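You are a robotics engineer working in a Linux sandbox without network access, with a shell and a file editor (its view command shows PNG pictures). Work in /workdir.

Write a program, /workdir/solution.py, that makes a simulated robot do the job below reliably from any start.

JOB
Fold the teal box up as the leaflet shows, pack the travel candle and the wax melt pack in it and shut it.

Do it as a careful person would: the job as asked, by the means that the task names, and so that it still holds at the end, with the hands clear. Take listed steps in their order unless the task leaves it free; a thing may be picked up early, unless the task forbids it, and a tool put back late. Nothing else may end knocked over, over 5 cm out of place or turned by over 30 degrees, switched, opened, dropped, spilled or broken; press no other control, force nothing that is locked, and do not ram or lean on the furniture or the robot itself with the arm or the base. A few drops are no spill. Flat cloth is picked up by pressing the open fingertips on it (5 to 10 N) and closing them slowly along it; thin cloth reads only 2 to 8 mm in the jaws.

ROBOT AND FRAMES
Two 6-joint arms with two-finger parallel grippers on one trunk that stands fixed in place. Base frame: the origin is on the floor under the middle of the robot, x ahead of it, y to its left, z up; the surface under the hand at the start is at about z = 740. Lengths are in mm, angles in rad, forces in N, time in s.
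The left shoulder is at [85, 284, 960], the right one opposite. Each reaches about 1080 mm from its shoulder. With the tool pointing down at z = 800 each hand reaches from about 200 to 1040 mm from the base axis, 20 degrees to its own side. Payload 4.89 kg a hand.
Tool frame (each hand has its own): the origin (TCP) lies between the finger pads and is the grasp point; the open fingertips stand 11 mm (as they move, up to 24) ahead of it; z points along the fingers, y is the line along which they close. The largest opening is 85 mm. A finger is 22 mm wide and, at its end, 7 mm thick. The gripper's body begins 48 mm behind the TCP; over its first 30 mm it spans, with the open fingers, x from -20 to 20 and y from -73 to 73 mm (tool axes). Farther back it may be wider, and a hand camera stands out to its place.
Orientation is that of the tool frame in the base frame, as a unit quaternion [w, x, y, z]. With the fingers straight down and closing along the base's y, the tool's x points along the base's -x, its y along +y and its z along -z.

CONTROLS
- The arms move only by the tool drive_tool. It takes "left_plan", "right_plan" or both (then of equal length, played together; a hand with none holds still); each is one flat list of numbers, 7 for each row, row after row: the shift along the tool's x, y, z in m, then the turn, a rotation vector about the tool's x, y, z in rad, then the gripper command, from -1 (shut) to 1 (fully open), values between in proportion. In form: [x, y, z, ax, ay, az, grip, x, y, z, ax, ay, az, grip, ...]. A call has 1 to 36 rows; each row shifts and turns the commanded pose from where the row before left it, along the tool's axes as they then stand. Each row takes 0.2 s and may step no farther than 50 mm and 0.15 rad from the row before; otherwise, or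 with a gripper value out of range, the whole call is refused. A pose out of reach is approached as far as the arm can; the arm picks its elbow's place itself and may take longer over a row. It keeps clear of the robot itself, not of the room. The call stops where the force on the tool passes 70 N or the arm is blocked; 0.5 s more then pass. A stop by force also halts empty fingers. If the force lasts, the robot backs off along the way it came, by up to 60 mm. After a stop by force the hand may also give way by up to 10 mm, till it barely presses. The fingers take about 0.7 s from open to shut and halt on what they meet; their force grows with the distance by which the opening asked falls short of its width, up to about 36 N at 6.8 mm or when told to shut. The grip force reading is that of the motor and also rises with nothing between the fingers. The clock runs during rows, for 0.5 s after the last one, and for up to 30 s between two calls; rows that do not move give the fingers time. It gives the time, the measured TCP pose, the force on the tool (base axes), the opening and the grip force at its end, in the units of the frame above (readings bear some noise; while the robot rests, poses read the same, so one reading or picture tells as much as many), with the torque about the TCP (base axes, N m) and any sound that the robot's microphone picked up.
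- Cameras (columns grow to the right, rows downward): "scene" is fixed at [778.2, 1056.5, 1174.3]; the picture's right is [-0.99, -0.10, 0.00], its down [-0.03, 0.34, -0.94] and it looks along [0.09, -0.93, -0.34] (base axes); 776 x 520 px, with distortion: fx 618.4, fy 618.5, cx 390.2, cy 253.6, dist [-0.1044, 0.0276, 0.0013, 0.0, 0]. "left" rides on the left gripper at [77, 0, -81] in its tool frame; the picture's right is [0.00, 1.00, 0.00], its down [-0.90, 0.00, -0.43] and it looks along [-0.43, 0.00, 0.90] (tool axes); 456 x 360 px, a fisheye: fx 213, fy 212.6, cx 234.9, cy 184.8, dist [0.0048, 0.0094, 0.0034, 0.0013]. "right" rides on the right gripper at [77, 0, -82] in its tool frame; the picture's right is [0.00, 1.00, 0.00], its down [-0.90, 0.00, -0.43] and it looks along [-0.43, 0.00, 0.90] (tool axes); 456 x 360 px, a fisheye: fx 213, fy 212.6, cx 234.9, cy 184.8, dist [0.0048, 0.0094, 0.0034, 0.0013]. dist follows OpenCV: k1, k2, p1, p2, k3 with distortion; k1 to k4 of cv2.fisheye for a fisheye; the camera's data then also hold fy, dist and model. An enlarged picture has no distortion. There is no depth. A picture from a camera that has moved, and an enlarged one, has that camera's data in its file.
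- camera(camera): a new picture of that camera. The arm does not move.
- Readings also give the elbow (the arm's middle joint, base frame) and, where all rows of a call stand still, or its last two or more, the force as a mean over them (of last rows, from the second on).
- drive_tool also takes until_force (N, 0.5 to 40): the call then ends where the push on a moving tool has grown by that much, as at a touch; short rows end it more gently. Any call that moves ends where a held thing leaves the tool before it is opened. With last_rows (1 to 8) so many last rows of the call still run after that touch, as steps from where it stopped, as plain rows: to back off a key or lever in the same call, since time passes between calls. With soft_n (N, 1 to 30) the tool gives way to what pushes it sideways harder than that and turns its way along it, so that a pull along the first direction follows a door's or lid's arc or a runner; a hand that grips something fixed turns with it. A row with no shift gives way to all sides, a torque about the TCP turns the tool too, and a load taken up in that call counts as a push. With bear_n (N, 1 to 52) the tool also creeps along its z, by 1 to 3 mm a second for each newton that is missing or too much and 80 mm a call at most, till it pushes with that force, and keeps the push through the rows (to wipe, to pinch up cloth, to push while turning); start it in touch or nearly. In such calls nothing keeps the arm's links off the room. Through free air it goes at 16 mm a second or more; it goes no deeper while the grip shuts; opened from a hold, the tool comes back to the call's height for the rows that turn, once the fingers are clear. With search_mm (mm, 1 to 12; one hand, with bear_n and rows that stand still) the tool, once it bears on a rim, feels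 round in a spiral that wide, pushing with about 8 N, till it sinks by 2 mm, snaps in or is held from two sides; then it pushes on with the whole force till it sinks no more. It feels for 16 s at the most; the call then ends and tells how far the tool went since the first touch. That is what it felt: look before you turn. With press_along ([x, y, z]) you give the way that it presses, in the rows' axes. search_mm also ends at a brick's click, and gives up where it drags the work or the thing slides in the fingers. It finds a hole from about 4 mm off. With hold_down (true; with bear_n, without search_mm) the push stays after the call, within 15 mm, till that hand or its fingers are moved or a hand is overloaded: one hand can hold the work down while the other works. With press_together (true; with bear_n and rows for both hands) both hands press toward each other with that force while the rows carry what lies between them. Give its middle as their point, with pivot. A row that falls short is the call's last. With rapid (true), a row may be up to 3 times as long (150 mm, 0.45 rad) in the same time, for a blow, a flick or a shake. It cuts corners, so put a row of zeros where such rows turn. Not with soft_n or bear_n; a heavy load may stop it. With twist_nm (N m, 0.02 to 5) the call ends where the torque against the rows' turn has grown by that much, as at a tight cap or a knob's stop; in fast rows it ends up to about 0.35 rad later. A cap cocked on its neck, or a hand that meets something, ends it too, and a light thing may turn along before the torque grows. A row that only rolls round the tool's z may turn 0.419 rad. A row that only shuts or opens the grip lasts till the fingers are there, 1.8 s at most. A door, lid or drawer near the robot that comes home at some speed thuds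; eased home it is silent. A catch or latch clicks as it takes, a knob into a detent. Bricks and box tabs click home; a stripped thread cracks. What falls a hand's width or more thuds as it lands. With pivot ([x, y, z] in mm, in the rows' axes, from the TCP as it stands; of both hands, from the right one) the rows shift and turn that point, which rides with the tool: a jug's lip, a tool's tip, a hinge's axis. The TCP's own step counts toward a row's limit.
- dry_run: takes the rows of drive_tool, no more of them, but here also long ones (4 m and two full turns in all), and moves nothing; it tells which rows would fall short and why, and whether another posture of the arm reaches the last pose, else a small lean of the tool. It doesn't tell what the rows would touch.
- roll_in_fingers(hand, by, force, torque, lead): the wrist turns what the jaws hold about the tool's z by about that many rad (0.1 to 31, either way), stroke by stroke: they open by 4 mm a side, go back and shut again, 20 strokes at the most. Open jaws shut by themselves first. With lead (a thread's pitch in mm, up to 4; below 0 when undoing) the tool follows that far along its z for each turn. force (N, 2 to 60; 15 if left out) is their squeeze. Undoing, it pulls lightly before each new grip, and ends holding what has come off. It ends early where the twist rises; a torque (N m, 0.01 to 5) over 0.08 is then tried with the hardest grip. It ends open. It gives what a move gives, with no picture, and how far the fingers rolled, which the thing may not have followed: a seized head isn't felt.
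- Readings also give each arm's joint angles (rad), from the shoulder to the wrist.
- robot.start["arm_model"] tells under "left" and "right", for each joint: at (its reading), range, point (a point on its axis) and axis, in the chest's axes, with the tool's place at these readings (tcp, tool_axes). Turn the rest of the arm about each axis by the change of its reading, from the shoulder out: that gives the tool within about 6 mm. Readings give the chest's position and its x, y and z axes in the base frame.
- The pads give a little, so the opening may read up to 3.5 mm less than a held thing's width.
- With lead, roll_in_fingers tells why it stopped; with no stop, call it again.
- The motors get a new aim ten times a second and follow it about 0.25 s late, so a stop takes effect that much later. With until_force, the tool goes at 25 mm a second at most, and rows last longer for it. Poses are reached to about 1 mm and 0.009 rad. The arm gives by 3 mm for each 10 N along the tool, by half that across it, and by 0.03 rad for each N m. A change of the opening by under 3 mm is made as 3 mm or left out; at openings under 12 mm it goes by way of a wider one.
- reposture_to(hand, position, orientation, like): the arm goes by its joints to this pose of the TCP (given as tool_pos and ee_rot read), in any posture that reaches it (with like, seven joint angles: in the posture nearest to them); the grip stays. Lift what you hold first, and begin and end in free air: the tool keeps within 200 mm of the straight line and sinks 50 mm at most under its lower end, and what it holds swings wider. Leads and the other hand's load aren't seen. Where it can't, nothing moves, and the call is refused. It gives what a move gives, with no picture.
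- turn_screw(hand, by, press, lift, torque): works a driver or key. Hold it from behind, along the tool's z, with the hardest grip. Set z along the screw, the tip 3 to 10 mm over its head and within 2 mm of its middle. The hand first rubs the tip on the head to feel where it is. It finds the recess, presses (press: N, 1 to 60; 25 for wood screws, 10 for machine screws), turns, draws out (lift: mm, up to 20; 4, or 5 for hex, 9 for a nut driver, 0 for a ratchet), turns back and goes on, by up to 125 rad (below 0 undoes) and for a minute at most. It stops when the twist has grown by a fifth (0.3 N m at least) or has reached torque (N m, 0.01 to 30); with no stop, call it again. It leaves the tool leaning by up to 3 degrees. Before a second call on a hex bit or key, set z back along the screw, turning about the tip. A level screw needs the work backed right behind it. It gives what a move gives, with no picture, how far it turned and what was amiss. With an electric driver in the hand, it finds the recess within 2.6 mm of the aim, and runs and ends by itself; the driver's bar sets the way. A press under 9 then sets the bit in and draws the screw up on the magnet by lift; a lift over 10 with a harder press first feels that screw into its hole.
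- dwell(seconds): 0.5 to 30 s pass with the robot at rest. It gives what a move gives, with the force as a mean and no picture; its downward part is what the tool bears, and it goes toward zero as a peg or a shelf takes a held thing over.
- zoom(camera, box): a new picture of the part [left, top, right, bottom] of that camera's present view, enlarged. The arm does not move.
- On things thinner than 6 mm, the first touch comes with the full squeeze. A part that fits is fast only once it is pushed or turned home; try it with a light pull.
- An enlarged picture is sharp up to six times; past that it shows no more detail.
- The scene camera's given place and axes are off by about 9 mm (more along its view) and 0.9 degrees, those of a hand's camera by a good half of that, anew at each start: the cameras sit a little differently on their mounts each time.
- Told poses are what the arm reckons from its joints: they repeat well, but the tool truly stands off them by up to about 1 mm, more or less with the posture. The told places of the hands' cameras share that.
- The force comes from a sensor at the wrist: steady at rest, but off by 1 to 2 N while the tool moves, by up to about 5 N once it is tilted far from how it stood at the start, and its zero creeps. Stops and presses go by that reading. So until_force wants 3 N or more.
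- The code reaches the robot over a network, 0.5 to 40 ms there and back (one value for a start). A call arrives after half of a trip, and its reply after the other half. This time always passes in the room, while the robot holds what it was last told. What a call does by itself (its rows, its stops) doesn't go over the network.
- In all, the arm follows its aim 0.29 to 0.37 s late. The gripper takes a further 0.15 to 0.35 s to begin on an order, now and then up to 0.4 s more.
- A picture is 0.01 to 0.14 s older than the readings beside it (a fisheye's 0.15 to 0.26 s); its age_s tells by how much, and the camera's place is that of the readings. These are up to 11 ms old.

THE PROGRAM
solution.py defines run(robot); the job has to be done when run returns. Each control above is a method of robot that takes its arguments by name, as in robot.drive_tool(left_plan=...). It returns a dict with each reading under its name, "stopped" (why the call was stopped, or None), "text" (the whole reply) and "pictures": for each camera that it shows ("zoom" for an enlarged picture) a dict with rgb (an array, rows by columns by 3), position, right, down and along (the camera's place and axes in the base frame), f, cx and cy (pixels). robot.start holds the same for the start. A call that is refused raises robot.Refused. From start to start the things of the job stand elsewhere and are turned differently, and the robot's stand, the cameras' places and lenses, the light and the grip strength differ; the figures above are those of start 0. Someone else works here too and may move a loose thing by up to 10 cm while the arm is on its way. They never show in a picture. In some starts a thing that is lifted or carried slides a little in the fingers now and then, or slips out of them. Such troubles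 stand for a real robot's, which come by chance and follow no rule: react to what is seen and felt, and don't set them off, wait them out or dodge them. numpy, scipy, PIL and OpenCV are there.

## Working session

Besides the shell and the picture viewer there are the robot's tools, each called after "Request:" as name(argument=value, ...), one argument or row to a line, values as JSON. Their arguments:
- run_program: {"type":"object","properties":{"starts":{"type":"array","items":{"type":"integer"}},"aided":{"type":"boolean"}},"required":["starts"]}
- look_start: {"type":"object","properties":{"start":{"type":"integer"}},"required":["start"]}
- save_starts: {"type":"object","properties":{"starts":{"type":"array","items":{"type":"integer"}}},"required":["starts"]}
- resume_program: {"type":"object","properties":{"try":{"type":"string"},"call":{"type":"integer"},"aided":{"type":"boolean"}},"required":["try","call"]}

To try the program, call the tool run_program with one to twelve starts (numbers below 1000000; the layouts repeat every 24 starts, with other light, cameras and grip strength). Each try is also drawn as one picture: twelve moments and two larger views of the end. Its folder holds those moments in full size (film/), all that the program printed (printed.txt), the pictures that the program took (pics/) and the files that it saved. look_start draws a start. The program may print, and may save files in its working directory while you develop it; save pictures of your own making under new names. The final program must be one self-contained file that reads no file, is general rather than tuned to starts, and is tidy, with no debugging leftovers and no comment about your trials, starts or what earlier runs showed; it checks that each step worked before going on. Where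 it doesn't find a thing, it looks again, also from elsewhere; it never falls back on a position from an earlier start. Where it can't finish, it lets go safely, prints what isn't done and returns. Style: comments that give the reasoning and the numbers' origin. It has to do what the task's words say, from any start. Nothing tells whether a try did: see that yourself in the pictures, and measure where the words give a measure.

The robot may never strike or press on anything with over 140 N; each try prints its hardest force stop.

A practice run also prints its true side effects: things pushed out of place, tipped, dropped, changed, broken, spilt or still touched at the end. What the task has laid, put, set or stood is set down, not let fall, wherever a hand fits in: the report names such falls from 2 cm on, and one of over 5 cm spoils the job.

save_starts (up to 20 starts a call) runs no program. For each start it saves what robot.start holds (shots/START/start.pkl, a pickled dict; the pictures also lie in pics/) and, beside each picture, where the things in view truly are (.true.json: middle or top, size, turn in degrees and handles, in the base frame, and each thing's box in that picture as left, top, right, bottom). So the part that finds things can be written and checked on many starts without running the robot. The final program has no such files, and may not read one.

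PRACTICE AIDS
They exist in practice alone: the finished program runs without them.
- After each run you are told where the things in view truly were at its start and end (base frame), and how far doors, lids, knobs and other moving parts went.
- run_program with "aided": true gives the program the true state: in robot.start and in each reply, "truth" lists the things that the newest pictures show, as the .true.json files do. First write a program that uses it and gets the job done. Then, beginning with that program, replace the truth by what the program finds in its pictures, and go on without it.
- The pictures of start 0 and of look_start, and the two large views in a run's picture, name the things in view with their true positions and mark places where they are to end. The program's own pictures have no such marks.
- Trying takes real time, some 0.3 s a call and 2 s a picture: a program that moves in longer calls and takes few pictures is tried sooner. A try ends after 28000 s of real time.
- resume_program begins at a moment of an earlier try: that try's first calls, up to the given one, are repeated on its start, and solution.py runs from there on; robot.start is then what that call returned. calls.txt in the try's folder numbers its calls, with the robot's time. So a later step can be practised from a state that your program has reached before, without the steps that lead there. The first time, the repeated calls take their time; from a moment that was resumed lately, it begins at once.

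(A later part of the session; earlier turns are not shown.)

```bash
cd /workdir; sed -n 1,350p sol/d_job.py
```

```text
# ---------------------------------------------------------------- knowing where things are

class Bench:
    """What the robot knows of the table, the box and the goods, and how it looks for them."""

    def __init__(self, robot):
        self.robot, self.arms = robot, Arms(robot)
        self.mounts = {hand: np.zeros(6) for hand in HANDS}
        self.box, self.edge, self.places = None, None, {}
        self.loose = set()  # hinges that have been bent and that nothing holds yet

    @property
    def frame(self):
        return self.box.frame

    def expect(self, angles):
        self.box = Box(self.frame, {**self.box.angles, **angles})

    def hand_on(self, side):
        """The hand that stands by this side of the box."""
        return "right" if side * self.frame.rot[1, 0] < 0 else "left"

    def views(self, *hands):
        poses = {hand: self.arms.measured(hand) for hand in HANDS}
        return [View(self.robot.camera(camera=hand)["pictures"][hand], hand, poses, self.mounts[hand])
                for hand in hands or HANDS]

    def overview(self, shift=0):
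        """Six pictures of the whole table, taken 250 mm up with the cameras turned three ways."""
        self.arms.move({hand: [self.arms.raised(hand, 250)] for hand in HANDS})
        views = []
        for x, y, roll, lean in ((740, 250, -70, 0), (760, 230, 90, 15), (640, 200, 0, 0)):
            self.arms.travel({hand: [BASE.pose((x + shift, side * y, 250), aim(180 + side * roll, lean, side * 90))]
                              for hand, side in HANDS.items()}, step=40)
            views += self.views()
        return views

    def survey(self):
        """Find the blank, the table's edge and the goods.

        The blank's outline is known and lies level, so seen with the cameras turned every way it
        also shows how each camera sits on its mount.
        """
        for shift in (0, -70):
            views, mounts = self.overview(shift), dict(self.mounts)
            box = search_box(Box(Frame(760, -50, 0), dict.fromkeys(NAMES, 0.0)), views[-3:], 300, 180)
            box = fit_box(box, views, mounts=mounts, reaches=(14, 8, 4, 2.5))
            if agrees(box, views):
                self.box, self.mounts, self.edge = box, mounts, find_table_edge(views)
                self.places = {item: find_item(item, views) for item in (CANDLE, WAX)}
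                return
        raise Trouble("the flat box was not found")

    def fitted(self, box, views, doubtful):
        """The better of two fits: from the angles expected, and from a scan of the doubtful hinges."""
        expected = box = fit_box(box, views, sorted(self.loose))
        for name in doubtful:
            box = scan_hinge(box, views, name)
        return max(expected, fit_box(box, views, sorted(self.loose)), key=lambda fit: support(fit, views).mean())

    def locate(self, *doubtful):
        """Bring the box's pose and hinge angles up to date, searching ever more widely for it."""
        views = self.views()
        for span, turn in ((0, 0), (120, 40), (300, 180)):
            if span > 120:
                views = self.overview()
            box = fit_box(search_box(self.box, views[-3:], span, turn), views) if span else self.box
            box = self.fitted(box, views, doubtful)
            if agrees(box, views):
                self.box = box
                return
        raise Trouble("the box is not to be seen in the shape it should have")

    def find(self, item):
        """Look over the whole table for an item."""
        for shift in (0, 70):
            self.places[item] = find_item(item, self.overview(shift))
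            if self.places[item]:
                return
        raise Trouble(f"the {item.name} was not found")

    def rest(self, *hands):
        """Hands up and out to the sides, clear of the lid's sweep and of each other."""
        homes = {hand: BASE.pose((self.edge + 60, HANDS[hand] * 330, 200), aim(180)) for hand in hands or HANDS}
        paths = {hand: [self.arms.raised(hand, 150), home] for hand, home in homes.items()}
        if not self.arms.can({hand: path[:1] for hand, path in paths.items()}):
            # An arm at full stretch can only rise on its way in.
            paths = {hand: [path[0].moved(-40 * X), path[1]] for hand, path in paths.items()}
        self.arms.travel(paths, step=40)

    def let_go(self):
        """Open on whatever is pinched and draw out along the fingers, the hand that presses last."""
        arms = self.arms
        arms.resync(*HANDS)
        for hand in sorted(HANDS, key=lambda h: arms.last[h + "_ft_force"][2]):
            pose = arms.sent[hand]
            if arms.width(hand) > pose.width + 2:
                if arms.width(hand) > WAX.width - 5:  # one of the goods, which has to be set down
                    arms.feel(hand, pose.moved((TABLE - pose.tip[2]) * Z))
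                    pose = arms.sent[hand]
                pose = pose.opened(min(85, arms.width(hand) + 12))
                arms.go(hand, pose, rest=4)
            if pose.tip[2] < TABLE + 140:
                arms.go(hand, pose.moved(12 * Z), pose.moved(12 * Z - 60 * pose.rot[:, 2]), step=12)
        self.rest()

    def take_stock(self):
        """After a mishap, look afresh at the box and at every hinge that is free to turn."""
        if self.box:
            self.locate(*[name for name in NAMES if name in self.loose])


def agrees(box, views, least=60, share=0.6):
    """Whether teal ends at most of the model's rims. A wrong pose gets under half of them."""
    seen = support(box, views) > 0.4
    return len(seen) > least and seen.mean() > share


# ---------------------------------------------------------------- moving the goods

class Porter(Bench):
    def grasp_for(self, item):
        """The most upright grasp in reach. Leaning toward the shoulder gains up to 170 mm."""
        place = self.places[item]
        x, y = place.origin[:2]
        floor = CARD * (abs(self.frame.local(place.origin)[:2]) < (80, 62)).all()
        for lean, hand in itertools.product((0, 15, 28, 38, 45), sorted(HANDS, key=lambda h: -HANDS[h] * y)):
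            home = np.degrees(np.arctan2(HANDS[hand] * 350 - y, 70 - x)) % 360
            square = home if item is CANDLE and not floor else home + wrap(place.yaw + 90 - home, 180)
            # Closing jaws turn the wax pack square to them from 35 degrees askew.
            for skew in (0, 20, 35) if lean and item is WAX else (0,):
                camera = square - np.clip(square - home, -skew, skew)
                height = floor + 6 + 11 * np.sin(np.radians(lean))  # the lower corner of a 22 mm finger
                grasp = BASE.pose((x, y, height), aim(camera, lean, camera), item.width)
                grasp = grasp.opened(85 if skew else item.width + (10 if floor else 24))
                if self.arms.can({hand: [grasp.moved(130 * Z), grasp.moved(-10 * heading(home))]}):
                    return hand, grasp
        raise Trouble(f"the {item.name} is out of reach")

    def pick(self, item):
        """Shut a hand on the item where it lies, and return that hand."""
        for _ in range(6):
            if not self.places[item]:
                self.find(item)
                self.rest()
            hand, grasp = self.grasp_for(item)
            self.arms.travel({hand: [self.arms.raised(hand, 130), grasp.moved(120 * Z)]}, step=40)
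            # It may have been moved while the arm was on its way.
            before, self.places[item] = self.places[item], find_item(item, self.views(hand))
            now = self.places[item]
            if now and np.linalg.norm(now.origin - before.origin) < 15 and (
                    item is CANDLE or abs(wrap(now.yaw - before.yaw, 180)) < 8):
                grasp = grasp.moved(now.origin - before.origin)
                self.arms.go(hand, grasp.moved(45 * Z))
                if not self.arms.feel(hand, grasp):
                    # 4 mm under its width is a firm hold short of the full squeeze.
                    self.arms.go(hand, grasp.opened(item.width - 4), rest=5)
                    if abs(self.arms.width(hand) - item.width) < 2.8:
                        return hand
                    self.arms.go(hand, grasp, rest=4)
            self.rest(hand)
        raise Trouble(f"the {item.name} could not be grasped")

    def carry(self, hand, goal, clearance):
        """Lift what the hand holds, take it over and lower it. False if it stands on something there."""
        self.arms.go(hand, self.arms.sent[hand].moved(clearance * Z), goal.moved(clearance * Z), step=20, laden=True)
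        self.arms.feel(hand, goal.moved(-8 * Z), laden=True)
        return self.arms.sent[hand].tcp[2] < goal.tcp[2] + 15

    def fetch(self, item, target, clearance):
        """Carry an item to `target(hand)`, a tool pose, and set it down; then look where it is."""
        hand = self.pick(item)
        grasp = self.arms.sent[hand]
        try:
            if not self.carry(hand, target(hand), clearance):
                self.carry(hand, grasp, clearance)
        except Slipped:
            print(f"The {item.name} slipped out of the fingers")
            self.arms.wait(2)
        down = self.arms.sent[hand].opened(item.width + 8)
        self.arms.go(hand, down, rest=4)
        self.arms.travel({hand: [down.moved((TABLE + 135 - down.tip[2]) * Z)]})
        self.places[item] = find_item(item, self.views(hand))
        self.rest(hand)

    def park(self, item):
        """Set an item beside the work, where an upright hand reaches it and the blank will not."""
        rim = rim_points(placed_in_base(self.box), np.arange(0, len(RIM_PANEL), 5))
        hub = vec(self.edge + HUB, 0, TABLE)
        turning = [hub + 215 * heading(a) for a in range(0, 360, 15)]  # the blank's farthest corner
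        swept = cv2.convexHull(np.r_[rim, turning][:, :2].astype(np.float32))

        def aside(x, y, margin=0):
            return (cv2.pointPolygonTest(swept, (float(x), float(y)), True) < -65 - margin and abs(y) > 305 + margin
                    and self.edge + 45 < x < 860 - 0.5 * abs(abs(y) - 400))

        def target(hand):
            held, others = self.arms.sent[hand], [p.origin[:2] for i, p in self.places.items() if p and i is not item]
            # The table is 1.3 m wide or more, and the leaflet stands 310 mm or more from its edge.
            for y, ahead in itertools.product(range(340, 581, 40), (110, 190, 70)):
                spot = vec(self.edge + ahead, HANDS[hand] * y)
                goal = held.moved(vec(*(spot - self.places[item].origin[:2]), 0))
                if (aside(*spot, 15) and all(np.linalg.norm(spot - other) > 125 for other in others)
                        and self.arms.can({hand: [held.moved(40 * Z), goal.moved(40 * Z), goal]})):
                    return goal
            raise Trouble(f"there is no room to put the {item.name} aside")

        for _ in range(4):
            if not self.places[item]:
                self.find(item)
                self.rest()
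            if aside(*self.places[item].origin[:2]):
                return
            # The other item is 28 mm high at most, the walls 44 mm.
            self.fetch(item, target, 58 if self.box.angles["front wall"] else 40)
        raise Trouble(f"the {item.name} could not be put aside")

    def clear_the_way(self):
        self.rest()
        # The nearer one first: the camera of a leaning hand hangs low on the robot's side.
        for item in sorted(self.places, key=lambda i: self.places[i].origin[0] if self.places[i] else np.inf):
            self.park(item)

    def packed(self, item):
        """Whether an item lies on the base, clear of where the lid's wings and flap will come in."""
        place = self.places[item]
        if not place:
            return False
        corners = [place.world((x * item.width / 2, y * item.length / 2, 0)) for x in (-1, 1) for y in (-1, 1)]
        if item is CANDLE:
            corners = [place.origin + item.width / 2 * heading(self.frame.yaw + a) for a in range(0, 360, 90)]
        return (abs(self.frame.local(np.array(corners))[:, :2] - (0, 4)) < (70, 51)).all()

    def pack(self, item, other):
        """The candle goes to one side, the wax pack lengthwise to the other, with a finger's room between."""
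        def target(hand):
            held = self.arms.sent[hand]
            side = 1 if self.hand_on(1) == hand else -1
            if self.packed(other):
                side = -np.sign(self.frame.local(self.places[other].origin)[0])
            # The candle is held front to back, the wax pack from side to side.
            x, camera = (38, 180 + 90 * HANDS[hand] - self.frame.yaw) if item is CANDLE else (34, 90)
            height = CARD + held.opened(item.width).tip[2] - TABLE
            return self.frame.pose((side * x, 2, height), aim(camera), item.width).opened(held.width)

        for _ in range(4):
            if self.packed(item):
                return
            self.park(item)
            self.fetch(item, target, 58)  # the walls are 44 mm high
        raise Trouble(f"the {item.name} could not be packed")


# ---------------------------------------------------------------- moving the box

HUB = 100  # the blank is turned with its centre this far in from the table's edge
# Middles of small panels: the table's friction under them acts close to the finger, and so
# hardly resists turning.
PRESS_SPOTS = {named(side, part): vec(side * x, y, 0) for side in (-1, 1)
               for part, x, y in (("front ear", 102, -84), ("back ear", 102, 83), ("lid wing", 92, 170))}
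PRESS_SPOTS.update({"inner wall": vec(0, -132, 0), "lid flap": vec(0, 238, 0)})


def between(start, end, centre, count):
    """Frames from one to another, with the point `centre` of the box going straight."""
    a, b = start.world(centre), end.world(centre)
    return [Frame.through(centre, a + k * (b - a), start.yaw + k * (end.yaw - start.yaw))
            for k in np.arange(1, count + 1) / count]


class Mover(Porter):
    def off_goal(self, goal):
        """How far the box is from a goal; along the table's edge it matters a quarter as much."""
        marks = [(x, y, 0) for x in (-124, 124) for y in (0, 150)]
        return abs((self.frame.world(marks) - goal.world(marks)) * (1, 0.25, 0)).max()

    def strokes(self, goal):
        """Ways to slide the blank under two fingers, those that get farthest first."""
        start, turn = self.frame, wrap(goal.yaw - self.frame.yaw)
        goal = Frame(*goal.origin[:2], start.yaw + turn)
        hub = [Frame.through(BALANCE, vec(self.edge + HUB, 0, 0), start.yaw + np.clip(turn, -most, most))
               for most in (0, 90, 70, 50, 30)]
        routes = [route for route, most in (([goal], 25), ([hub[0], hub[1], goal], 90)) if abs(turn) < most]
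        routes += [[hub[0], stop] for stop in hub[1:]] + [hub[:1]]
        flat = [spot for name, spot in PRESS_SPOTS.items() if not {name, PANELS[name].parent} & self.loose]
        for route in routes:
            frames = [start] + [f for a, b in zip([start] + route, route) for f in between(a, b, BALANCE, 4)]
            options = []
            for pair in itertools.permutations(flat, 2):
                left, right = (np.array([frame.world(spot) for frame in frames]) for spot in pair)
                apart = (left - right)[:, 1].min()
                # Both fingers stay over the table, and the grippers, 146 mm wide, off each other.
                if apart > 125 and np.r_[left, right][:, 0].min() > self.edge + 22:
                    options.append((min(apart, 190) - 0.2 * np.linalg.norm(pair[0] - pair[1]), pair))
            for _, pair in sorted(options, key=lambda option: -option[0])[:4]:
                middle = (start.yaw + frames[-1].yaw) / 2
                yield frames[-1], {hand: [frame.pose(spot + CARD * Z, aim(180 - middle, 14, side * 90 - middle))
                                          for frame in frames] for (hand, side), spot in zip(HANDS.items(), pair)}

    def slide(self, goal, tolerance):
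        """Bring the blank to a goal. The fingers slip by about a tenth, so look and repeat."""
        arms = self.arms
        for _ in range(10):
            if self.off_goal(goal) < tolerance:
                return
            end, paths = next(((end, paths) for end, paths in self.strokes(goal) if arms.can(
                {hand: [path[0].moved(110 * Z)] + path[::2] for hand, path in paths.items()})), (None, None))
            if not paths:
                break
            arms.travel({hand: [arms.raised(hand, 110), path[0].moved(110 * Z)] for hand, path in paths.items()})
            before = self.frame
            self.locate()
            if self.off_goal(before) > 8:
                continue
            arms.travel({hand: [path[0].moved(12 * Z)] for hand, path in paths.items()})
            sunk = {}
            for hand, path in paths.items():
                arms.feel(hand, path[0].moved(-6 * Z), step=4)
                sunk[hand] = (arms.sent[hand].tcp - path[0].tcp)[2]
                arms.go(hand, arms.sent[hand].moved(2 * Z))
            # 2 mm past the touch, each finger presses with about 8 N.
            paths = {hand: [pose.moved((sunk[hand] - 2) * Z) for pose in path] for hand, path in paths.items()}
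            arms.move({hand: path[:1] * 2 + path for hand, path in paths.items()}, step=8)
            arms.travel({hand: [arms.raised(hand, 20), arms.raised(hand, 130)] for hand in HANDS})
            self.box = Box(end, self.box.angles)
            self.locate()
        raise Trouble("the blank could not be slid to the table's edge")

    def drag(self, goal, centre=vec(0, 0, 0)):
        """Take the box by its double front wall and slide it to a goal, turning clockwise if far."""
        self.rest()
        self.locate()
        arms, turn = self.arms, wrap(goal.yaw - self.frame.yaw + 90) - 90
        # Of the two ways to face, the camera takes the one that keeps it on the robot's side.
        grip, rot = vec(4, -60.6, 22), aim(0 if abs(wrap(self.frame.yaw + turn / 2)) > 90 else 180)
        start, goal = self.frame, Frame(*goal.origin[:2], self.frame.yaw + turn)
        arms.travel({"left": [start.pose(grip + 160 * Z, rot, 28), start.pose(grip + 35 * Z, rot, 28)]})
        if not arms.feel("left", start.pose(grip, rot, 28)):
            arms.go("left", start.pose(grip, rot, 0), rest=4)
            if 7 < arms.width("left") < 13:
                arms.go("left", *[frame.pose(grip, rot, 0) for frame in between(start, goal, centre, 18)], step=15)
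                self.box = Box(goal, self.box.angles)
            arms.go("left", arms.sent["left"].opened(28), rest=4)
        arms.go("left", arms.raised("left", 170))
        self.rest()
        self.locate()

    def bring(self, goal, tolerance, centre=vec(0, 0, 0)):
```

```bash
cd /workdir; sed -n 351,700p sol/d_job.py
```

```text
        if self.box.angles["front wall"] < 45:
            return self.slide(goal, tolerance)
        for _ in range(4):
            if self.off_goal(goal) < tolerance:
                return
            self.drag(goal, centre)
        raise Trouble("the box could not be moved into place")


# ---------------------------------------------------------------- folding

class Folder(Mover):
    """A crease springs back to about 0.58 of the angle at which it was held for some seconds, so
    what has to stand by itself at 90 degrees is first bent to 160 or more."""

    def station(self, which):
        """Where the box is worked on. The table's edge runs under its y = -8 or y = 150."""
        return {"front": Frame(self.edge + 8, 0, -90), "back": Frame(self.edge + 150, 0, 90),
                "shut": Frame(self.edge + 120, -30, 0)}[which]

    def stand_by(self, y, *sides):
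        """Hands to either side of the box, above its walls and beyond its lid, cameras on it."""
        self.arms.travel({self.hand_on(side): [self.arms.raised(self.hand_on(side), 90),
                                               self.frame.pose((side * 160, y, 100), from_side(side, 35))]
                          for side in sides or (-1, 1)})

    def prepare(self, station, y):
        """See that the box is still at its station, and stand by."""
        self.stand_by(y)
        self.locate()
        if self.off_goal(self.station(station)) > 13:
            self.bring(self.station(station), 7)
            self.stand_by(y)

    def hold(self, side, x, y, force, lean=35, back=0):
        """Press the card to the table with shut fingers, and see that it has not been moved."""
        hand, rot = self.hand_on(side), from_side(side, lean, back)
        self.arms.travel({hand: [self.frame.pose((x, y, 85), rot), self.frame.pose((x, y, 24), rot)]})
        views = self.views(hand)
        box = fit_box(self.box, views, sorted(self.loose))
        # A single close view is good to about 5 mm only, and each mm there is 2 pixels.
        if not agrees(box, views, 25, 0.35) or self.off_goal(box.frame) > 10:
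            raise Trouble("the box has been moved")
        if not self.arms.feel(hand, self.frame.pose((x, y, 0), rot), step=4) or self.arms.sent[hand].tip[2] > TABLE + 18:
            raise Trouble("the card was not where the hand felt for it")
        self.arms.bear(hand, force)

    def swing(self, side, hinge, path, peak, seconds, back_to, reach_in=30):
        """Come at a panel from the side, carry it along `path(angle)` to `peak` and let it come back."""
        hand = self.hand_on(side)

        def arc(a, b):
            return [path(angle) for angle in np.linspace(a, b, 2 + int(abs(b - a) / 8))]

        # Begin behind the panel by what its angle may be off: little if it lies flat.
        start = self.box.angles[hinge] - (5 if abs(self.box.angles[hinge]) < 10 else 14)
        outside = self.frame.shifted(path(start), side * reach_in, 0, 0)
        self.arms.travel({hand: [outside.moved(max(70, TABLE + 100 - outside.tip[2]) * Z), outside]})
        self.loose.add(hinge)
        self.arms.go(hand, *arc(start, min(peak, 125)), step=8)
        if peak > 125:
            self.arms.go(hand, *arc(125, peak), step=3)
        self.arms.wait(seconds)
        self.expect({hinge: 0.55 * peak})
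        if back_to is not None:
            self.arms.go(hand, *arc(peak, back_to), self.frame.shifted(path(back_to), side * reach_in, 0, 0), step=15)

    def against(self, name, spot, rot, hinge=None):
        """The path on which shut fingers bear on a panel's outer face as a hinge turns."""
        frame, angles = self.frame, self.box.angles
        return lambda a: frame.pose(bearing(name, {**angles, hinge or name: a}, spot(a), rot(a)), rot(a))

    def until(self, name, least, fold, y, also=()):
        """Fold a panel and look, until it stays at the least angle that the next steps need."""
        for attempt in itertools.count():
            if self.box.angles[name] >= least:
                return
            if attempt == 3:
                raise Trouble(f"the {name} stands at {self.box.angles[name]:.0f} degrees")
            fold(attempt)
            self.stand_by(y)
            self.locate(name, *also)

    def lay_out(self):
        """Bring the blank to the edge, and correct the mounts again in the poses that measure the folds."""
        self.bring(self.station("front"), 6)
        self.arms.travel({hand: [BASE.pose((self.edge + 70, side * 120, 140), aim(180, 14, side * 90))]
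                          for hand, side in HANDS.items()})
        views, mounts = self.views(), dict(self.mounts)
        for y in (110, -10):
            self.stand_by(y)
            views += self.views()
        box = fit_box(self.box, views, mounts=mounts, reaches=(14, 8, 4, 2.5))
        if not agrees(box, views, share=0.75):
            raise Trouble("the box has been moved")
        self.box, self.mounts = box, mounts

    def raise_sides(self):
        for side in (1, -1):
            name, ears = named(side, "side"), [named(side, part) for part in ("front ear", "back ear")]

            def fold(attempt):
                self.prepare("front", -10)
                self.hold(-side, -side * 10, 25, 30)
                # The finger's flat flank lifts the overhanging end, then pushes at the middle.
                self.swing(side, name, self.against(name, lambda a: (
                    side * np.interp(a, [0, 45], [121, 114]), np.interp(a, [60, 120], [-45, 5])),
                    lambda a: from_side(side, 45)), 170 + 3 * attempt, 5, 75)
                # Bent that far, the side drives its ears against the flat walls and splays them.
                self.loose.update(ears)
                self.expect(dict.fromkeys(ears, -32))

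            self.until(name, 83, fold, -10, ears)

    def turn_in_ears(self, end, station):
        for side in (-1, 1):
            name = named(side, "front ear" if end < 0 else "back ear")

            def fold(attempt):
                self.prepare(station, 30 * end)
                self.hold(-side, -side * 16, 11 - 11 * end, 25, 28)
                # Leaning away from the ear, the finger meets it with its tip and not its knuckle.
                # It rises on the way, to carry a front ear's lower corner over the slot.
                self.swing(side, name, self.against(
                    name, lambda a: (side * np.interp(a, [40, 110, 150], [96, 104, 99]), end * 98),
                    lambda a: from_side(side, np.interp(a, [90, 150], [20, 5]), end * 20)), 159 + 4 * attempt, 3, 50, 10)

            self.until(name, 80, fold, 30 * end)

    def lock_front(self):
        """Raise the front wall, roll the inner wall over the ears and squeeze its tabs to the slots."""
        self.prepare("front", -10)
        self.hold(-1, -10, 18, 38, 30, 28)
        arms, hand, frame = self.arms, self.hand_on(1), self.frame
        self.swing(1, "front wall", self.against("front wall", lambda a: (np.interp(a, [0, 60], [79, 70]), -96),
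                                                 lambda a: from_side(1, 45, -5)), 92, 3, None, 40)

        def rolling(angle):
            """Open jaws, the inner finger on the inner wall; the wall top takes most of the bend at first."""
            rot, top = from_side(1, 10, np.interp(angle, [20, 120], [-15, 0])), min(0.6 * angle, 85)
            angles = {"front wall": 90, "wall top": top, "inner wall": angle - top}
            return frame.pose(bearing("inner wall", angles, (15, -143), rot, ONE_FINGER) - 22.5 * rot[:, 1], rot, 45)

        def astride(y, z, width):
            return frame.pose((15, y, z), from_side(1, 10), width)

        # Meanwhile the wall sinks back to 50 degrees; the fingers go round it and take it up again.
        arms.go(hand, frame.shifted(arms.sent[hand], 5, -55, 0), *[
            frame.shifted(rolling(0), x, -62, -27).opened(0) for x in (75, 0)], rolling(0), step=15)
        arms.go(hand, *[rolling(angle) for angle in range(20, 141, 10)], step=8)
        # The tabs scrape over the base. Only a squeeze right down at their tips, with a slight
        # pull up, has the leverage to get them across.
        arms.go(hand, astride(-55.5, 12, 45), astride(-59.5, 7, 45), step=2, rest=3)
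        for y, z in ((-59, 9), (-62, 12), (-60, 13), (-64, 10)):
            arms.go(hand, astride(-58, 7, 28), step=2, rest=4)
            arms.go(hand, astride(y, z, 0), step=2, rest=12)
            if arms.width(hand) < 11.5:  # wall, ear and inner wall are 9.8 mm together
                break
        else:
            raise Trouble("the inner wall's tabs did not reach their slots")
        arms.go(hand, astride(-60.6, 9, 30), step=3, rest=5)
        arms.go(hand, astride(-60.6, 90, 30))
        front = ["front wall"] + [named(side, part) for side in (-1, 1) for part in ("side", "front ear")]
        self.loose.difference_update(front)
        self.expect({**dict.fromkeys(front, 90), "wall top": 78, "inner wall": 102})
        self.stand_by(-10)
        self.locate()

    def seat_tabs(self):
        """With the front wall over the table, press on its top until both tabs have clicked."""
        self.bring(self.station("back"), 8, vec(0, 60, 0))
        hand, rot = self.hand_on(-1), from_side(-1, 10)
        for x in (0, -44, 44):  # the middle, then right over each tab
            self.prepare("back", 0)
            self.arms.travel({hand: [self.frame.pose((x, -58, z), rot) for z in (100, 56)]})
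            self.arms.feel(hand, self.frame.pose((x, -58, 40), rot), step=3)
            self.arms.bear(hand, 20)
            self.arms.go(hand, self.arms.raised(hand, 100))
            if self.arms.clicks >= 2:
                self.expect({"wall top": 88, "inner wall": 92})
                return
        raise Trouble("the tabs did not click into their slots")

    def lift_lid(self, panel, edge, seconds):
        """Swing the back wall upright by the lid's overhanging edge."""
        self.prepare("back", 60)
        self.hold(-1, -5, -2, 40, 5, -10)  # midway between the front wall and the rising lid
        self.stand_by(195, 1)
        self.swing(1, "back wall", self.against(panel, lambda a: (np.interp(a, [0, 70], [edge - 2, edge - 14]), 192),
                                                lambda a: from_side(1, 45, 8), "back wall"), 98, seconds, 25, 55)
        self.loose.add("lid")

    def raise_back(self):
        self.loose.difference_update(named(side, "back ear") for side in (-1, 1))
        self.until("back wall", 25, lambda _: self.lift_lid("right lid wing", 110, 0.5), 60)

    def fold_lid(self):
        """Crease the wings and the flap. They need the table behind the lid, so it is laid down for that."""
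        self.prepare("back", 60)
        self.hold(-1, -5, -2, 25, 5, -10)
        hand, rot = self.hand_on(1), from_side(1, 35)
        self.arms.travel({hand: [self.frame.pose(tip, rot) for tip in ((170, 135, 150), (10, 135, 150), (10, 135, 90))]})
        self.arms.go(hand, self.frame.pose((10, 135, 22), rot), step=10)
        self.arms.feel(hand, self.frame.pose((10, 135, 0), rot), step=4)
        self.arms.bear(hand, 20)
        self.arms.wait(6)
        self.expect({"back wall": 8, "lid": 0})

        def crease(name, side, spot, back, peak, seconds, back_to):
            self.prepare("back", 160)
            self.hold(-side, -side * 10, 135, 35)
            sprung = {hinge: self.box.angles[hinge] for hinge in ("back wall", "lid")}
            self.expect(dict.fromkeys(sprung, 0))
            self.swing(side, name, self.against(name, spot, lambda a: from_side(side, 45, back)), peak, seconds, back_to, 35)
            self.expect(sprung)

        for side in (-1, 1):
            name = named(side, "lid wing")
            self.until(name, 86, lambda attempt: crease(name, side, lambda a: (
                side * np.interp(a, [0, 45], [109, 103]), np.interp(a, [60, 120], [192, 172])),
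                0, 170 + 4 * attempt, 4, 80), 160)
            self.loose.discard(name)
        # The flap is left springy: pressing on the inner wall, it is all that keeps the lid shut.
        self.until("lid flap", 35, lambda attempt: crease(
            "lid flap", 1, lambda a: (np.interp(a, [0, 50], [56, 49]), 249), 5, 100 + 5 * attempt, 3, 30), 160)
        self.until("back wall", 35, lambda _: self.lift_lid("lid", 78, 3), 60)

    def pack_goods(self):
        self.prepare("back", 30)
        self.rest()
        for item, other in ((CANDLE, WAX), (WAX, CANDLE)):
            self.pack(item, other)

    def shut(self):
        """Close the lid with the left hand while the right one stops the box, then tucks the flap in."""
        self.bring(self.station("shut"), 10)
        arms, frame, span = self.arms, self.frame, 55.0
        hinge = vec(0, 64, 42.8)

        def along_lid(gap):
            """Unit vectors along the lid and out of its top, when it stands `gap` degrees open."""
            return spin(X, -gap) @ -Y, spin(X, -gap) @ Z

        def straddle(gap, push=0):
            """Middle, tilt and reach of open jaws with one tip on the lid and one on the back wall."""
            along, up = along_lid(gap)
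            face, rear = hinge + 1.5 * up, vec(0, 65.5 - push, 36)
            ahead = (face - rear) @ along
            reach = np.sqrt(ahead ** 2 - (face - rear) @ (face - rear) + span ** 2) - ahead
            front = face + reach * along
            return (front + rear) / 2, np.degrees(np.arctan2(front[2] - rear[2], rear[1] - front[1])), reach

        def closing(gap, push=0):
            middle, tilt, _ = straddle(gap, push)
            return frame.pose(middle, aim(180, tilt, 90), span)

        _, tilt, reach = straddle(45)

        def pushing(tip):
            return frame.pose(tip + spin(X, -tilt) @ Y * span / 2, aim(180, tilt, 90), span)

        def raising(gap):
            along, up = along_lid(gap)
            return pushing(hinge + reach * along + up * (1.5 + max(0, 7 * np.sin(np.radians(gap - tilt)))))

        def tucker(y, z, lean=30):
            """The right hand's fingers, 30 mm apart, with the edge of their flanks at this place."""
            return frame.pose(vec(0, y, z) - 11 * spin(X, lean) @ Y, aim(90, lean, -90), 30)

        def on_flap(gap, bend):
            turn, shift = fold_up({"back wall": 90, "lid": 90 - gap, "lid flap": bend})["lid flap"]
            return (shift + turn @ vec(0, 247, 0))[1:]

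        behind = pushing(vec(0, 215, 78))
        arms.travel({"right": [tucker(-110, 120, 40), tucker(-80, 36, 40), tucker(-66, 36, 40)],
                     "left": [frame.shifted(behind, 0, 20, 110), frame.shifted(behind, 0, 20, 0), behind]})
        arms.go("left", raising(90), step=12)
        arms.go("left", *[raising(gap) for gap in np.linspace(82, 45, 6)], closing(38, 1), closing(30, 1), step=5)
        bend = self.box.angles["lid flap"] - 10
        y, z = on_flap(30, bend)
        arms.go("right", tucker(-110, 45, 40), tucker(-110, z + 10), tucker(y, z + 10), tucker(y, z), step=15)
        arms.go("right", *[tucker(*on_flap(30, b)) for b in np.linspace(bend, 105, 9)], step=5)
        # The flap's edge passes the top of the front wall at a gap of 17 degrees, and the lid lags
        # 3 behind the finger. Until well past that, the flap is kept 6 mm clear of the inner wall.
        arms.move({"left": [closing(gap) for gap in (24, 17, 13, 10, 6)],
                   "right": [tucker(*spot) for spot in (on_flap(24, 106), (-49.5, 55), (-49.5, 54.5),
                                                        (-50.5, 54), (-54.5, 53))]}, step=3)
        arms.go("right", tucker(-80, 58), step=5)
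        arms.go("left", closing(0), step=2)
        arms.wait(4)
        arms.move({"left": [frame.shifted(closing(0), 0, 8, 8), frame.shifted(closing(0), 0, 60, 120)],
                   "right": [tucker(-140, 140)]}, step=8)
        self.expect({"back wall": 90, "lid": 90, "lid flap": 90})
        self.rest()
        arms.wait(5)
        self.locate("back wall")
        if self.box.angles["back wall"] + self.box.angles["lid"] < 170:
            raise Trouble("the lid did not stay shut")


STEPS = (
    ("find the box and the goods", Folder.survey),
    ("put the goods aside", Folder.clear_the_way),
    ("lay the blank over the table's edge", Folder.lay_out),
    ("raise the sides", Folder.raise_sides),
    ("turn in the front ears", lambda job: job.turn_in_ears(-1, "front")),
    ("roll the front wall over", Folder.lock_front),
    ("press its tabs home", Folder.seat_tabs),
    ("turn in the back ears", lambda job: job.turn_in_ears(1, "back")),
    ("raise the back wall", Folder.raise_back),
    ("fold the lid's wings and flap", Folder.fold_lid),
    ("pack the candle and the wax melts", Folder.pack_goods),
    ("shut the lid", Folder.shut),
)


def attempt(job, title, step):
    """Try a step up to three times. Each begins from what the cameras show, so it can be repeated."""
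    for number in range(3):
        try:
            if number:
                job.take_stock()
            step(job)
            return True
        except (Trouble, job.robot.Refused) as trouble:
            print(f"Could not {title}: {trouble}")
            with contextlib.suppress(Trouble, job.robot.Refused):
                job.let_go()
    return False


def run(robot):
    job = Folder(robot)
    for number, (title, step) in enumerate(STEPS):
        if not attempt(job, title, step):
            print("Not done: " + "; ".join(title for title, _ in STEPS[number:]))
            return
    print("The box is folded, packed and shut.")
```

```bash
cd /workdir; cat dev/dbg.py; ls runs | tail -30; ls dev
```

```text
# ======== DEBUG SHIM ========
import pickle, time, traceback, base64
SH={'left side':'LS','right side':'RS','left front ear':'LF','right front ear':'RF','left back ear':'LB','right back ear':'RB','front wall':'FW','wall top':'WT','inner wall':'IW','back wall':'BW','lid':'LID','left lid wing':'LW','right lid wing':'RW','lid flap':'FL'}
class Spy:
    def __init__(s,r,n0): s.r=r; s.start=r.start; s.Refused=r.Refused; s.n=n0; s.T={}; s.t=0; s.pics=[]; s.up(r.start)
    def up(s,o):
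        s.now={t['name']:t for t in o.get('truth',[])}; s.T.update(s.now); s.t=o.get('time',s.t)
    def frc(s,o,kw={}):
        t=tbox(s); F=t.frame if t else BASE; out=f'   c{s.n} t{s.t:.0f}'
        for h in HANDS:
            w,x,y,z=o[h+'_ee_rot']; p=Pose(vec(*o[h+'_tool_pos']),Rotation.from_quat([x,y,z,w]).as_matrix(),min(85,o[h+'_grip_width']))
            out+=' %s(%.0f,%.0f,%.0f)w%.0f F(%.0f,%.0f,%.0f)'%(h[0].upper(),*F.local(p.tip),p.width,*(vec(*o[h+'_ft_force'])@F.rot))
        if t: out+=' box(%.0f,%.0f,%.0f)'%(*F.origin[:2],F.yaw)+(f" tilt{s.T['teal box']['tilt']}" if s.T['teal box'].get('tilt') else '')+''.join(f' {SH[k]}{t.angles[k]:.0f}' for k in SH if k in WATCH)
        if ITEMS:
            for n in('travel candle','wax melt pack'):
                if n in s.now: out+=' %s(%.0f,%.0f,%.0f)'%(n[0],*F.local(vec(*s.now[n]['centre'])))+(f"tilt{s.now[n]['tilt']}" if s.now[n]['tilt'] else '')
            out+=' ff%.0f,%.0f'%(o['left_finger_force'],o['right_finger_force'])
        print(out)
    def __getattr__(s,k):
        def f(**kw):
            s.n+=1; o=getattr(s.r,k)(**kw)
            if k!='dry_run': s.up(o)
            if o.get('heard'): print(f'   c{s.n} HEARD',o['heard'])
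            if o.get('stopped') and 'as was asked' not in o['stopped']: print(f'   c{s.n} STOP',o['stopped'][:150])
            if k in('drive_tool','dwell') and (VERB>2 or max(np.linalg.norm(o[h+'_ft_force']) for h in HANDS)>52): s.frc(o,kw)
            if k=='dry_run' and 'fall short' in o['text'] and VERB>1: print('   dry',o['text'][:160].replace('\n',' '))
            return o
        return f
VERB=1; WATCH=[]; ITEMS=False
def tbox(spy):
    T=spy.T
    if 'teal box' not in T: return None
    b=T['teal box']; A=dict.fromkeys(NAMES,0.); A.update({k:T['teal box '+k]['now'] for k in SH if 'teal box '+k in T})
    return Box(Frame(*b['centre'][:2],b['yaw']),A)
def report(job,tag,views=None):
    spy=job.robot; t=tbox(spy); b=job.box; o=f'c{spy.n} t{spy.t:.0f} {tag} ({b.frame.origin[0]-job.edge:.0f},{b.frame.origin[1]:.0f},{b.frame.yaw:.0f})'
    if views: sp=support(b,views)>.4; o+=f' sup{sp.mean():.2f}/{len(sp)}'
    if t:
        o+=' err(%.1f,%.1f,%.1f)'%(*t.frame.local(b.frame.origin)[:2],wrap(b.frame.yaw-t.frame.yaw))
        if spy.T['teal box'].get('tilt'): o+=f" tilt{spy.T['teal box']['tilt']}"
    for k,v in SH.items():
        e=b.angles[k]
        if t and 'teal box '+k in spy.now and (k in job.loose or abs(e-t.angles[k])>3): o+=f' {v}{t.angles[k]:.0f}'+(f'[{e:.0f}]' if abs(e-t.angles[k])>2 else '')
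        elif not t and k in job.loose: o+=f' {v}{e:.0f}'
    print(o)
def state(job):
    return dict(mounts={h:np.round(m,3).tolist() for h,m in job.mounts.items()},edge=job.edge and float(job.edge),box=job.box and ([round(float(x),2) for x in (*job.frame.origin[:2],job.frame.yaw)],{k:round(float(v),1) for k,v in job.box.angles.items()}),places={i.name:p and [round(float(x),1) for x in (*p.origin[:2],p.yaw)] for i,p in job.places.items()},loose=sorted(job.loose),clicks=job.arms.clicks,widths={h:float(p.width) for h,p in job.arms.sent.items()})
def restore(job,S):
    job.mounts={h:np.array(m) for h,m in S['mounts'].items()}; job.edge=S['edge']; job.box=Box(Frame(*S['box'][0]),S['box'][1]); job.loose=set(S['loose']); job.arms.clicks=S['clicks']
    job.places={i:S['places'][i.name] and Frame(*S['places'][i.name]) for i in(CANDLE,WAX)}
    for h,w in S['widths'].items(): job.arms.sent[h]=job.arms.sent[h].opened(w)
class Dbg(Folder):
    def views(s,*hands):
        vs=Folder.views(s,*hands); spy=s.robot; s.seen=vs
        spy.pics.append(dict(n=spy.n,state=state(s),truth=dict(spy.T),poses={h:tuple(s.arms.measured(h)) for h in HANDS},views=[dict(hand=v.hand,png=cv2.imencode('.png',v.rgb.astype(np.uint8))[1],told=v.told,focal=v.focal,centre=v.centre,bend=v.bend) for v in vs]))
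        return vs
    def lay_out(s):
        Folder.lay_out(s); report(s,'calib',s.seen); print('   mounts',{h:np.round(m,1).tolist() for h,m in s.mounts.items()})
    def locate(s,*scan):
        Folder.locate(s,*scan); v=s.seen
        if scan or VERB>1 or not hasattr(s,'lastf') or s.off_goal(s.lastf)>3: report(s,'loc',v)
        s.lastf=s.frame
    def hold(s,*a,**k):
        Folder.hold(s,*a,**k)
        if VERB>1: report(s,'held',s.seen)
    def survey(s):
        Folder.survey(s); report(s,f'survey edge {s.edge}'); print('   mounts',{h:np.round(m,1).tolist() for h,m in s.mounts.items()}); s.itemrep()
    def itemrep(s):
        o=''
        for i,p in s.places.items():
            t=s.robot.T.get(i.name); o+=f' {i.name[:3]}'+(str(np.round([*p.origin[:2]],0).tolist()) if p else ' None')
            if p and t: o+=f" err{np.round(p.origin[:2]-t['centre'][:2],0).tolist()}"+(f",{wrap(p.yaw-t['yaw'],180):.0f}" if i is WAX else '')+f" z{t['centre'][2]-740:.0f}"+(f" TILT{t['tilt']}" if t['tilt'] else '')
        print(f'   c{s.robot.n} items'+o)
    def pick(s,item):
        h=Folder.pick(s,item); print(f'   c{s.robot.n} picked {item.name} {h} w{s.arms.width(h)} F{s.arms.last[h+"_finger_force"]} lean{np.degrees(np.arccos(min(1,-s.arms.sent[h].rot[2,2]))):.0f}'); return h
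    def fetch(s,*a):
        Folder.fetch(s,*a); s.itemrep()
FIRST,LAST,STATE,CALL0=0,99,None,0
LOUD={}; MAXT=2
def run(robot):
    spy=Spy(robot,CALL0); job=Dbg(spy); job.troubles=0; S={}; t0=time.time()
    if STATE: restore(job,STATE)
    try:
        for k,(title,step) in enumerate(STEPS):
            if k<FIRST or k>LAST: continue
            globals().update(VERB=3 if k in LOUD else 1,WATCH=[n for n in SH if SH[n] in LOUD.get(k,'').split()])
            S[k]=(spy.n,state(job)); print(f'## {k} {title} c{spy.n} t{spy.t:.0f} real{time.time()-t0:.0f}')
            def one(job):
                try: (getattr(job,step.__name__) if step.__name__!='<lambda>' else lambda:step(job))()
                except Trouble as e:
                    print(f'   c{spy.n} TROUBLE at',' < '.join(f'{f.name}:{f.lineno}' for f in traceback.extract_tb(e.__traceback__)[:0:-1] if f.name not in('move','go','travel')))
                    if job.box: report(job,'trouble')
                    job.troubles+=1
                    if job.troubles>MAXT: raise RuntimeError(str(e))
                    raise
            if not attempt(job,title,one): raise RuntimeError('gave up')
        S[LAST+1]=(spy.n,state(job)); print(f'## done c{spy.n} t{spy.t:.0f} real{time.time()-t0:.0f}')
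    except Exception as e:
        print('FAILED',repr(e)); print(' < '.join(f'{f.name}:{f.lineno}' for f in traceback.extract_tb(e.__traceback__)[::-1]))
        if job.box: report(job,'end')
    pickle.dump(dict(states=S,pics=spy.pics),open('dump.pkl','wb'))
044_start19
044_start9
045_start19
046_start19
047_start19
048_start19
049_start24
049_start27
049_start29
049_start31
049_start32
049_start34
049_start35
049_start38
049_start40
049_start41
049_start42
049_start44
050_start49
050_start50
050_start52
050_start54
050_start57
050_start60
050_start61
050_start63
050_start67
050_start69
050_start70
050_start71
build.sh
calib.py
colours.py
dbg.py
e1.py
e10.py
e11.py
e12.py
e13.py
e14.py
e15.py
e2.py
e3.py
e4.py
e5.py
e6.py
e7.py
e8.py
e9.py
edge0.py
far.py
kin.py
last.sh
lib.py
lib0.py
mk.sh
mock.py
model.py
mosaic.py
off.py
replay.py
show.py
skin.py
steps.py
steps_v1.py
t1.py
t2.py
t3.py
t4.py
t5.py
t6.py
vis.py
```

```bash
cd /workdir; cp -r sol /tmp/sol_050; mkdir -p dev/old && cp -r sol dev/old/sol_050; grep -h "STOP" runs/050_*/printed.txt runs/049_*/printed.txt | cut -c1-150 | sed 's/c[0-9]* //' | sort | uniq -c | sort -rn | head; echo; sed -n 1,200p runs/050_start49/printed.txt | cut -c1-170; awk 'length>120{print FILENAME": "FNR": "length}' sol/*.py
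```

```text
      1    STOP stopped in row 9 (right hand): the force on the tool passed its limit at 70 N (the readings are from after the stop); the commanded pose 
      1    STOP stopped in row 5 (left hand): the held thing left the tool; the commanded pose is now the measured one
      1    STOP stopped in row 23 (left hand): the force on the tool passed its limit at 84 N (the readings are from after the stop); the commanded pose 
      1    STOP stopped in row 22 (left hand): the force on the tool passed its limit at 90 N (the readings are from after the stop); the commanded pose 

## 0 find the box and the goods c0 t0 real0
c10 t14 survey edge 579.0 (180,51,21) err(0.8,0.1,0.5)
   mounts {'left': [-2.6, -1.2, 6.8, -0.2, -0.2, 0.2], 'right': [2.8, 4.8, 2.6, -0.2, 0.3, 0.3]}
   c10 items tra[923.0, 282.0] err[4.0, 1.0] z14 wax[1038.0, 6.0] err[2.0, -1.0],-0 z11
## 1 put the goods aside c10 t14 real69
   c18 picked travel candle left w52.8 F18.0 lean0
   c26 items tra[768.0, 380.0] err[2.0, -1.0] z14 wax[1038.0, 6.0] err[2.0, -1.0],-0 z11
   c53 picked wax melt pack left w42.8 F21.3 lean45
   c61 items tra[768.0, 380.0] err[2.0, -1.0] z14 wax[650.0, 418.0] err[1.0, -2.0],-0 z11
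## 2 lay the blank over the table's edge c61 t70 real356
c70 t73 loc (178,51,20) sup0.96/547 err(-0.8,0.1,0.3)
c79 t90 loc (110,-43,-8) sup0.97/561 err(-0.9,1.4,-0.6)
c93 t112 loc (51,-32,-65) sup0.92/431 err(0.2,0.0,0.3)
c106 t130 loc (11,-5,-88) sup0.95/412 err(-0.4,0.2,-0.6)
c119 t144 loc (9,-1,-89) sup0.90/486 err(0.7,0.9,-0.4)
c128 t152 calib (9,-1,-89) sup0.89/680 err(0.7,1.3,-0.5)
   mounts {'left': [0.1, 0.7, 9.4, 0.2, -0.7, 0.2], 'right': [0.3, 6.4, 6.6, 0.2, 0.6, 0.5]}
## 3 raise the sides c128 t152 real921
c143 t185 loc (10,0,-90) sup0.94/670 err(-0.1,1.5,-0.5) RS90 RF-32 RB-32
c158 t218 loc (11,-1,-89) sup0.99/667 err(0.8,1.3,-0.4) LS89 RS90 LF-28 RF-32 LB-28 RB-32
## 4 turn in the front ears c158 t218 real1213
c173 t250 loc (13,-1,-89) sup0.99/654 err(0.7,1.6,-0.3) LS83 RS90 LF89 RF-32 LB-28 RB-32
c188 t281 loc (13,-0,-89) sup0.98/644 err(0.2,1.5,-0.4) LS83 RS83 LF89 RF88 LB-28 RB-32
## 5 roll the front wall over c188 t281 real1511
## 6 press its tabs home c208 t326 real1720
c222 t355 loc (150,-1,-270) sup0.95/508 err(-0.9,-0.2,-0.1) LB-28 RB-32
   c227 HEARD click, click
## 7 turn in the back ears c229 t367 real1878
c244 t398 loc (152,-1,-270) sup0.98/537 err(-0.7,-0.6,-0.0) LB89 RB-32 WT84[88]
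c259 t430 loc (152,-0,-270) sup0.98/528 err(-0.5,-0.4,-0.0) LB89 RB90[92] WT84[88]
## 8 raise the back wall c259 t430 real2199
c275 t467 loc (153,-1,-270) sup0.94/444 err(-0.6,-1.0,-0.2) WT84[88] BW40 LID1
## 9 fold the lid's wings and flap c275 t467 real2389
c302 t530 loc (153,-0,-270) sup0.99/586 err(-0.5,-0.1,-0.2) WT84[88] BW8 LID0 LW94[91]
c317 t562 loc (154,-1,-270) sup0.99/598 err(-0.5,-0.5,-0.2) WT84[88] BW9 LID0 RW94
c331 t589 loc (154,-0,-270) sup0.98/613 err(-0.5,-1.0,-0.2) WT84[88] BW10 LID0 FL57
c347 t627 loc (155,0,-271) sup0.94/474 err(-0.8,-1.4,-0.5) WT84[88] BW45 LID1 FL57[51]
## 10 pack the candle and the wax melts c347 t627 real3195
   c358 picked travel candle left w52.8 F17.6 lean0
   c365 items tra[732.0, 40.0] err[0.0, 6.0] z17 wax[650.0, 418.0] err[1.0, -2.0],-0 z11
   c371 picked wax melt pack left w41.2 F14.3 lean0
   c378 items tra[732.0, 40.0] err[0.0, 6.0] z17 wax[734.0, -34.0] err[4.0, 0.0],1 z14
## 11 shut the lid c378 t687 real3549
c392 t709 loc (121,-29,-360) sup0.94/400 err(0.6,0.1,-0.0) WT84[88] BW44[41] LID0[5] FL57[51]
c407 t754 loc (121,-32,-360) sup0.96/385 err(0.6,-0.6,0.0) WT84[88] BW87 LID91 FL88
## done c407 t754 real3866
sol/d_job.py: 394: 121
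sol/d_job.py: 476: 121
sol/d_job.py: 552: 121
sol/d_job.py: 564: 125
```

```bash
cd /workdir; cat dev/mock.py; cat dev/off.py | head -60
```

```text
"""kinematic dry run of the folding steps: hand-hand and hand-table clearance per program line"""
import sys,traceback; sys.path.insert(0,'/workdir/dev')
import kin
exec(''.join(open(f'/workdir/sol/{n}.py').read() for n in('a_geometry','b_vision','c_arms')))
exec(compile(open('/workdir/sol/d_job.py').read(),'d_job','exec'))
exec(open('/workdir/dev/skin.py').read())
class Fake:
    class Refused(Exception): pass
    def __init__(s):
        s.p={h:Pose(vec(600,sg*330,940),aim(180),0.) for h,sg in HANDS.items()}; s.q={h:None for h in HANDS}; s.start=s.reply(); s.worst={}; s.t=0; s.floor=3; s.n=0
    def reply(s,why=None):
        o={'stopped':why,'text':'','heard':'click click'}
        for h,p in s.p.items():
            x,y,z,w=Rotation.from_matrix(p.rot).as_quat(); o.update({h+'_tool_pos':p.tcp,h+'_ee_rot':[w,x,y,z],h+'_grip_width':max(p.width,9.8)})
        return o
    def dry_run(s,**k): return {'text':''}
    def dwell(s,seconds): s.t+=seconds; return s.reply()
    def drive_tool(s,until_force=None,**k):
        plans={h:np.reshape(k[h+'_plan'],(-1,7)) for h in HANDS if h+'_plan' in k}; s.t+=.7; s.n+=1
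        where=' < '.join(f'{f.name}:{f.lineno}' for f in reversed(traceback.extract_stack()) if f.filename=='d_job' and f.name not in('<lambda>','fold','until'))
        for i in range(len(list(plans.values())[0])):
            s.t+=.2
            for h,r in plans.items():
                p=s.p[h]; s.p[h]=Pose(p.tcp+p.rot@r[i,:3]*1000,p.rot@cv2.Rodrigues(r[i,3:6])[0],(r[i,6]+1)*42.5)
                if until_force and s.p[h].tip[2]<TABLE+s.floor: return s.reply('as was asked')
            b={}
            for h,p in s.p.items():
                s.q[h],ok=kin.ARM[h].ik(p.tcp,p.rot,s.q[h]); b[h]=kin.ARM[h].balls(s.q[h],p.width)
                if not ok: s.worst.setdefault(where+' IKFAIL '+h,(-99,''))
            a,c=b['left'],b['right']; d=np.linalg.norm(a[:,None,:3]-c[None,:,:3],axis=2)-a[:,None,3]-c[None,:,3]
            u,v=np.unravel_index(d.argmin(),d.shape); L,R=s.p['left'],s.p['right']
            if d.min()<s.worst.get(where,(LIM,))[0]: s.worst[where]=(round(d.min()),np.round((a[u,:3]-L.tcp)@L.rot).tolist(),np.round((c[v,:3]-R.tcp)@R.rot).tolist())
            if not s.job.quiet:
              g=handgap(L,R) if np.linalg.norm(L.tcp-R.tcp)<260 else 99
              if g<s.worst.get(where+' HANDS',(18,))[0]: s.worst[where+' HANDS']=(g,)
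              for h,p in s.p.items():
                j=s.job; boxes=[j.box]; skip=set(j.skip) if h in plans else set()
                if j.moving and h not in plans: boxes=[Box(j.frame,{**j.box.angles,j.moving[0]:a}) for a in np.linspace(*j.moving[1:],5)] if i==0 else []
                elif h not in plans and i: continue
                for b in boxes:
                    for parts,sk in((('pad','back'),skip|({'base','lid','back wall'} if p.tip[2]<TABLE+12 else set())),(('link','body','cam','pack'),skip)):
                        g=boxgap(b,p,sk,parts); key=f'{where} {h} {g[1:]}'
                        if g[0]<s.worst.get(key,(BLIM,))[0]: s.worst[key]=(g[0],)
        return s.reply()
BLIM=5
LIM=15
class Mock(Folder):
    moving=None; skip=(); quiet=False
    def swing(s,side,hinge,path,peak,*a):
        s.moving=(hinge,s.box.angles[hinge],min(peak,160)); s.skip=carried_by(hinge); b=s.box
        for ang in np.linspace(b.angles[hinge],min(peak,155),8):
            g=boxgap(Box(b.frame,{**b.angles,hinge:ang}),path(ang),(),('link','body','cam','pack'))
            if g[0]<3: s.robot.worst[f'swing {hinge} {ang:.0f} {g[1:]}']=g[:1]
        Folder.swing(s,side,hinge,path,peak,*a); s.moving=None; s.skip=()
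    def drag(s,*a):
        s.quiet=True; Folder.drag(s,*a); s.quiet=False
    def views(s,*h): s.robot.t+=.1; return []
    def locate(s,*scan):
        for n in scan[:1]:
            if 'flap' not in n and n!='back wall': s.expect({n:90})
        return []
    def bring(s,goal,*a):
        if s.box.angles['front wall']>45: Folder.bring(s,goal,*a)
        s.box=Box(goal,s.box.angles)
fit_box=lambda box,*a,**k:box
agrees=lambda *a,**k:True
if __name__=='__main__':
  for edge in map(float,sys.argv[1:]):
    r=Fake(); j=r.job=Mock(r); j.edge=edge; j.box=Box(Frame(edge,0,-90),dict.fromkeys(NAMES,0.))
    for k,(title,step) in enumerate(STEPS):
        if k in(0,1,10,11): continue
        r.worst={}; t=r.t
        try: step(j)
        except Trouble as e: print('TROUBLE',e)
        print('##',edge,k,title,round(r.t-t),'s',r.n)
        for w,v in r.worst.items(): print('   ',v,w)
import sys,json,glob,pickle,time
exec(open('/workdir/sol/a_geometry.py').read()); exec(open('/workdir/sol/b_vision.py').read())
def q2R(q): return Rotation.from_quat([q[1],q[2],q[3],q[0]]).as_matrix()
def overlay(box,view,s=2):
    im=view.rgb[...,::-1].copy(); im[view.clear<.5]*=.6; im[view.clear<.5,2]+=50; im=cv2.resize(np.clip(im,0,255).astype(np.uint8),None,fx=s,fy=s,interpolation=cv2.INTER_CUBIC)
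    if box is not None:
        r,p,n=visible_rims(box,view); sp=support(box,[view])
        for a,b in zip(p,sp): cv2.circle(im,tuple(int(round(x)) for x in (a+.5)*s-.5),1,(0,255,255) if b>.4 else (0,0,255),-1)
    return im
def sheet(ims,nc=2,fn='/workdir/pics/sheet.png'):
    ims=list(ims)
    while len(ims)%nc: ims.append(ims[0]*0)
    cv2.imwrite(fn,np.vstack([np.hstack(ims[i:i+nc]) for i in range(0,len(ims),nc)]))
def load(run):
    return pickle.load(open((glob.glob(f'/workdir/runs/{run}/dump.pkl') or glob.glob(f'/workdir/runs/{run}*/dump.pkl'))[0],'rb'))
def mkviews(p,mounts=None):
    mounts=mounts or p['state']['mounts']; out=[]
    for v in p['views']:
        pos,ax=v['told']
        pic=dict(rgb=cv2.imdecode(v['png'],1),position=pos,right=ax[:,0],down=ax[:,1],along=ax[:,2],f=v['focal'][0],fy=v['focal'][1],cx=v['centre'][0],cy=v['centre'][1],dist=v['bend'][:-1][::-1])
        out.append(View(pic,v['hand'],{h:Pose(*q) for h,q in p['poses'].items()},np.array(mounts[v['hand']])))
    return out
def sbox(S): return Box(Frame(*S['box'][0]),dict(S['box'][1]))
def tbox(T):
    b=T['teal box']; A=dict.fromkeys(NAMES,0.); A.update({k:T['teal box '+k]['now'] for k in NAMES if 'teal box '+k in T})
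    return Box(Frame(*b['centre'][:2],b['yaw']),A)
```

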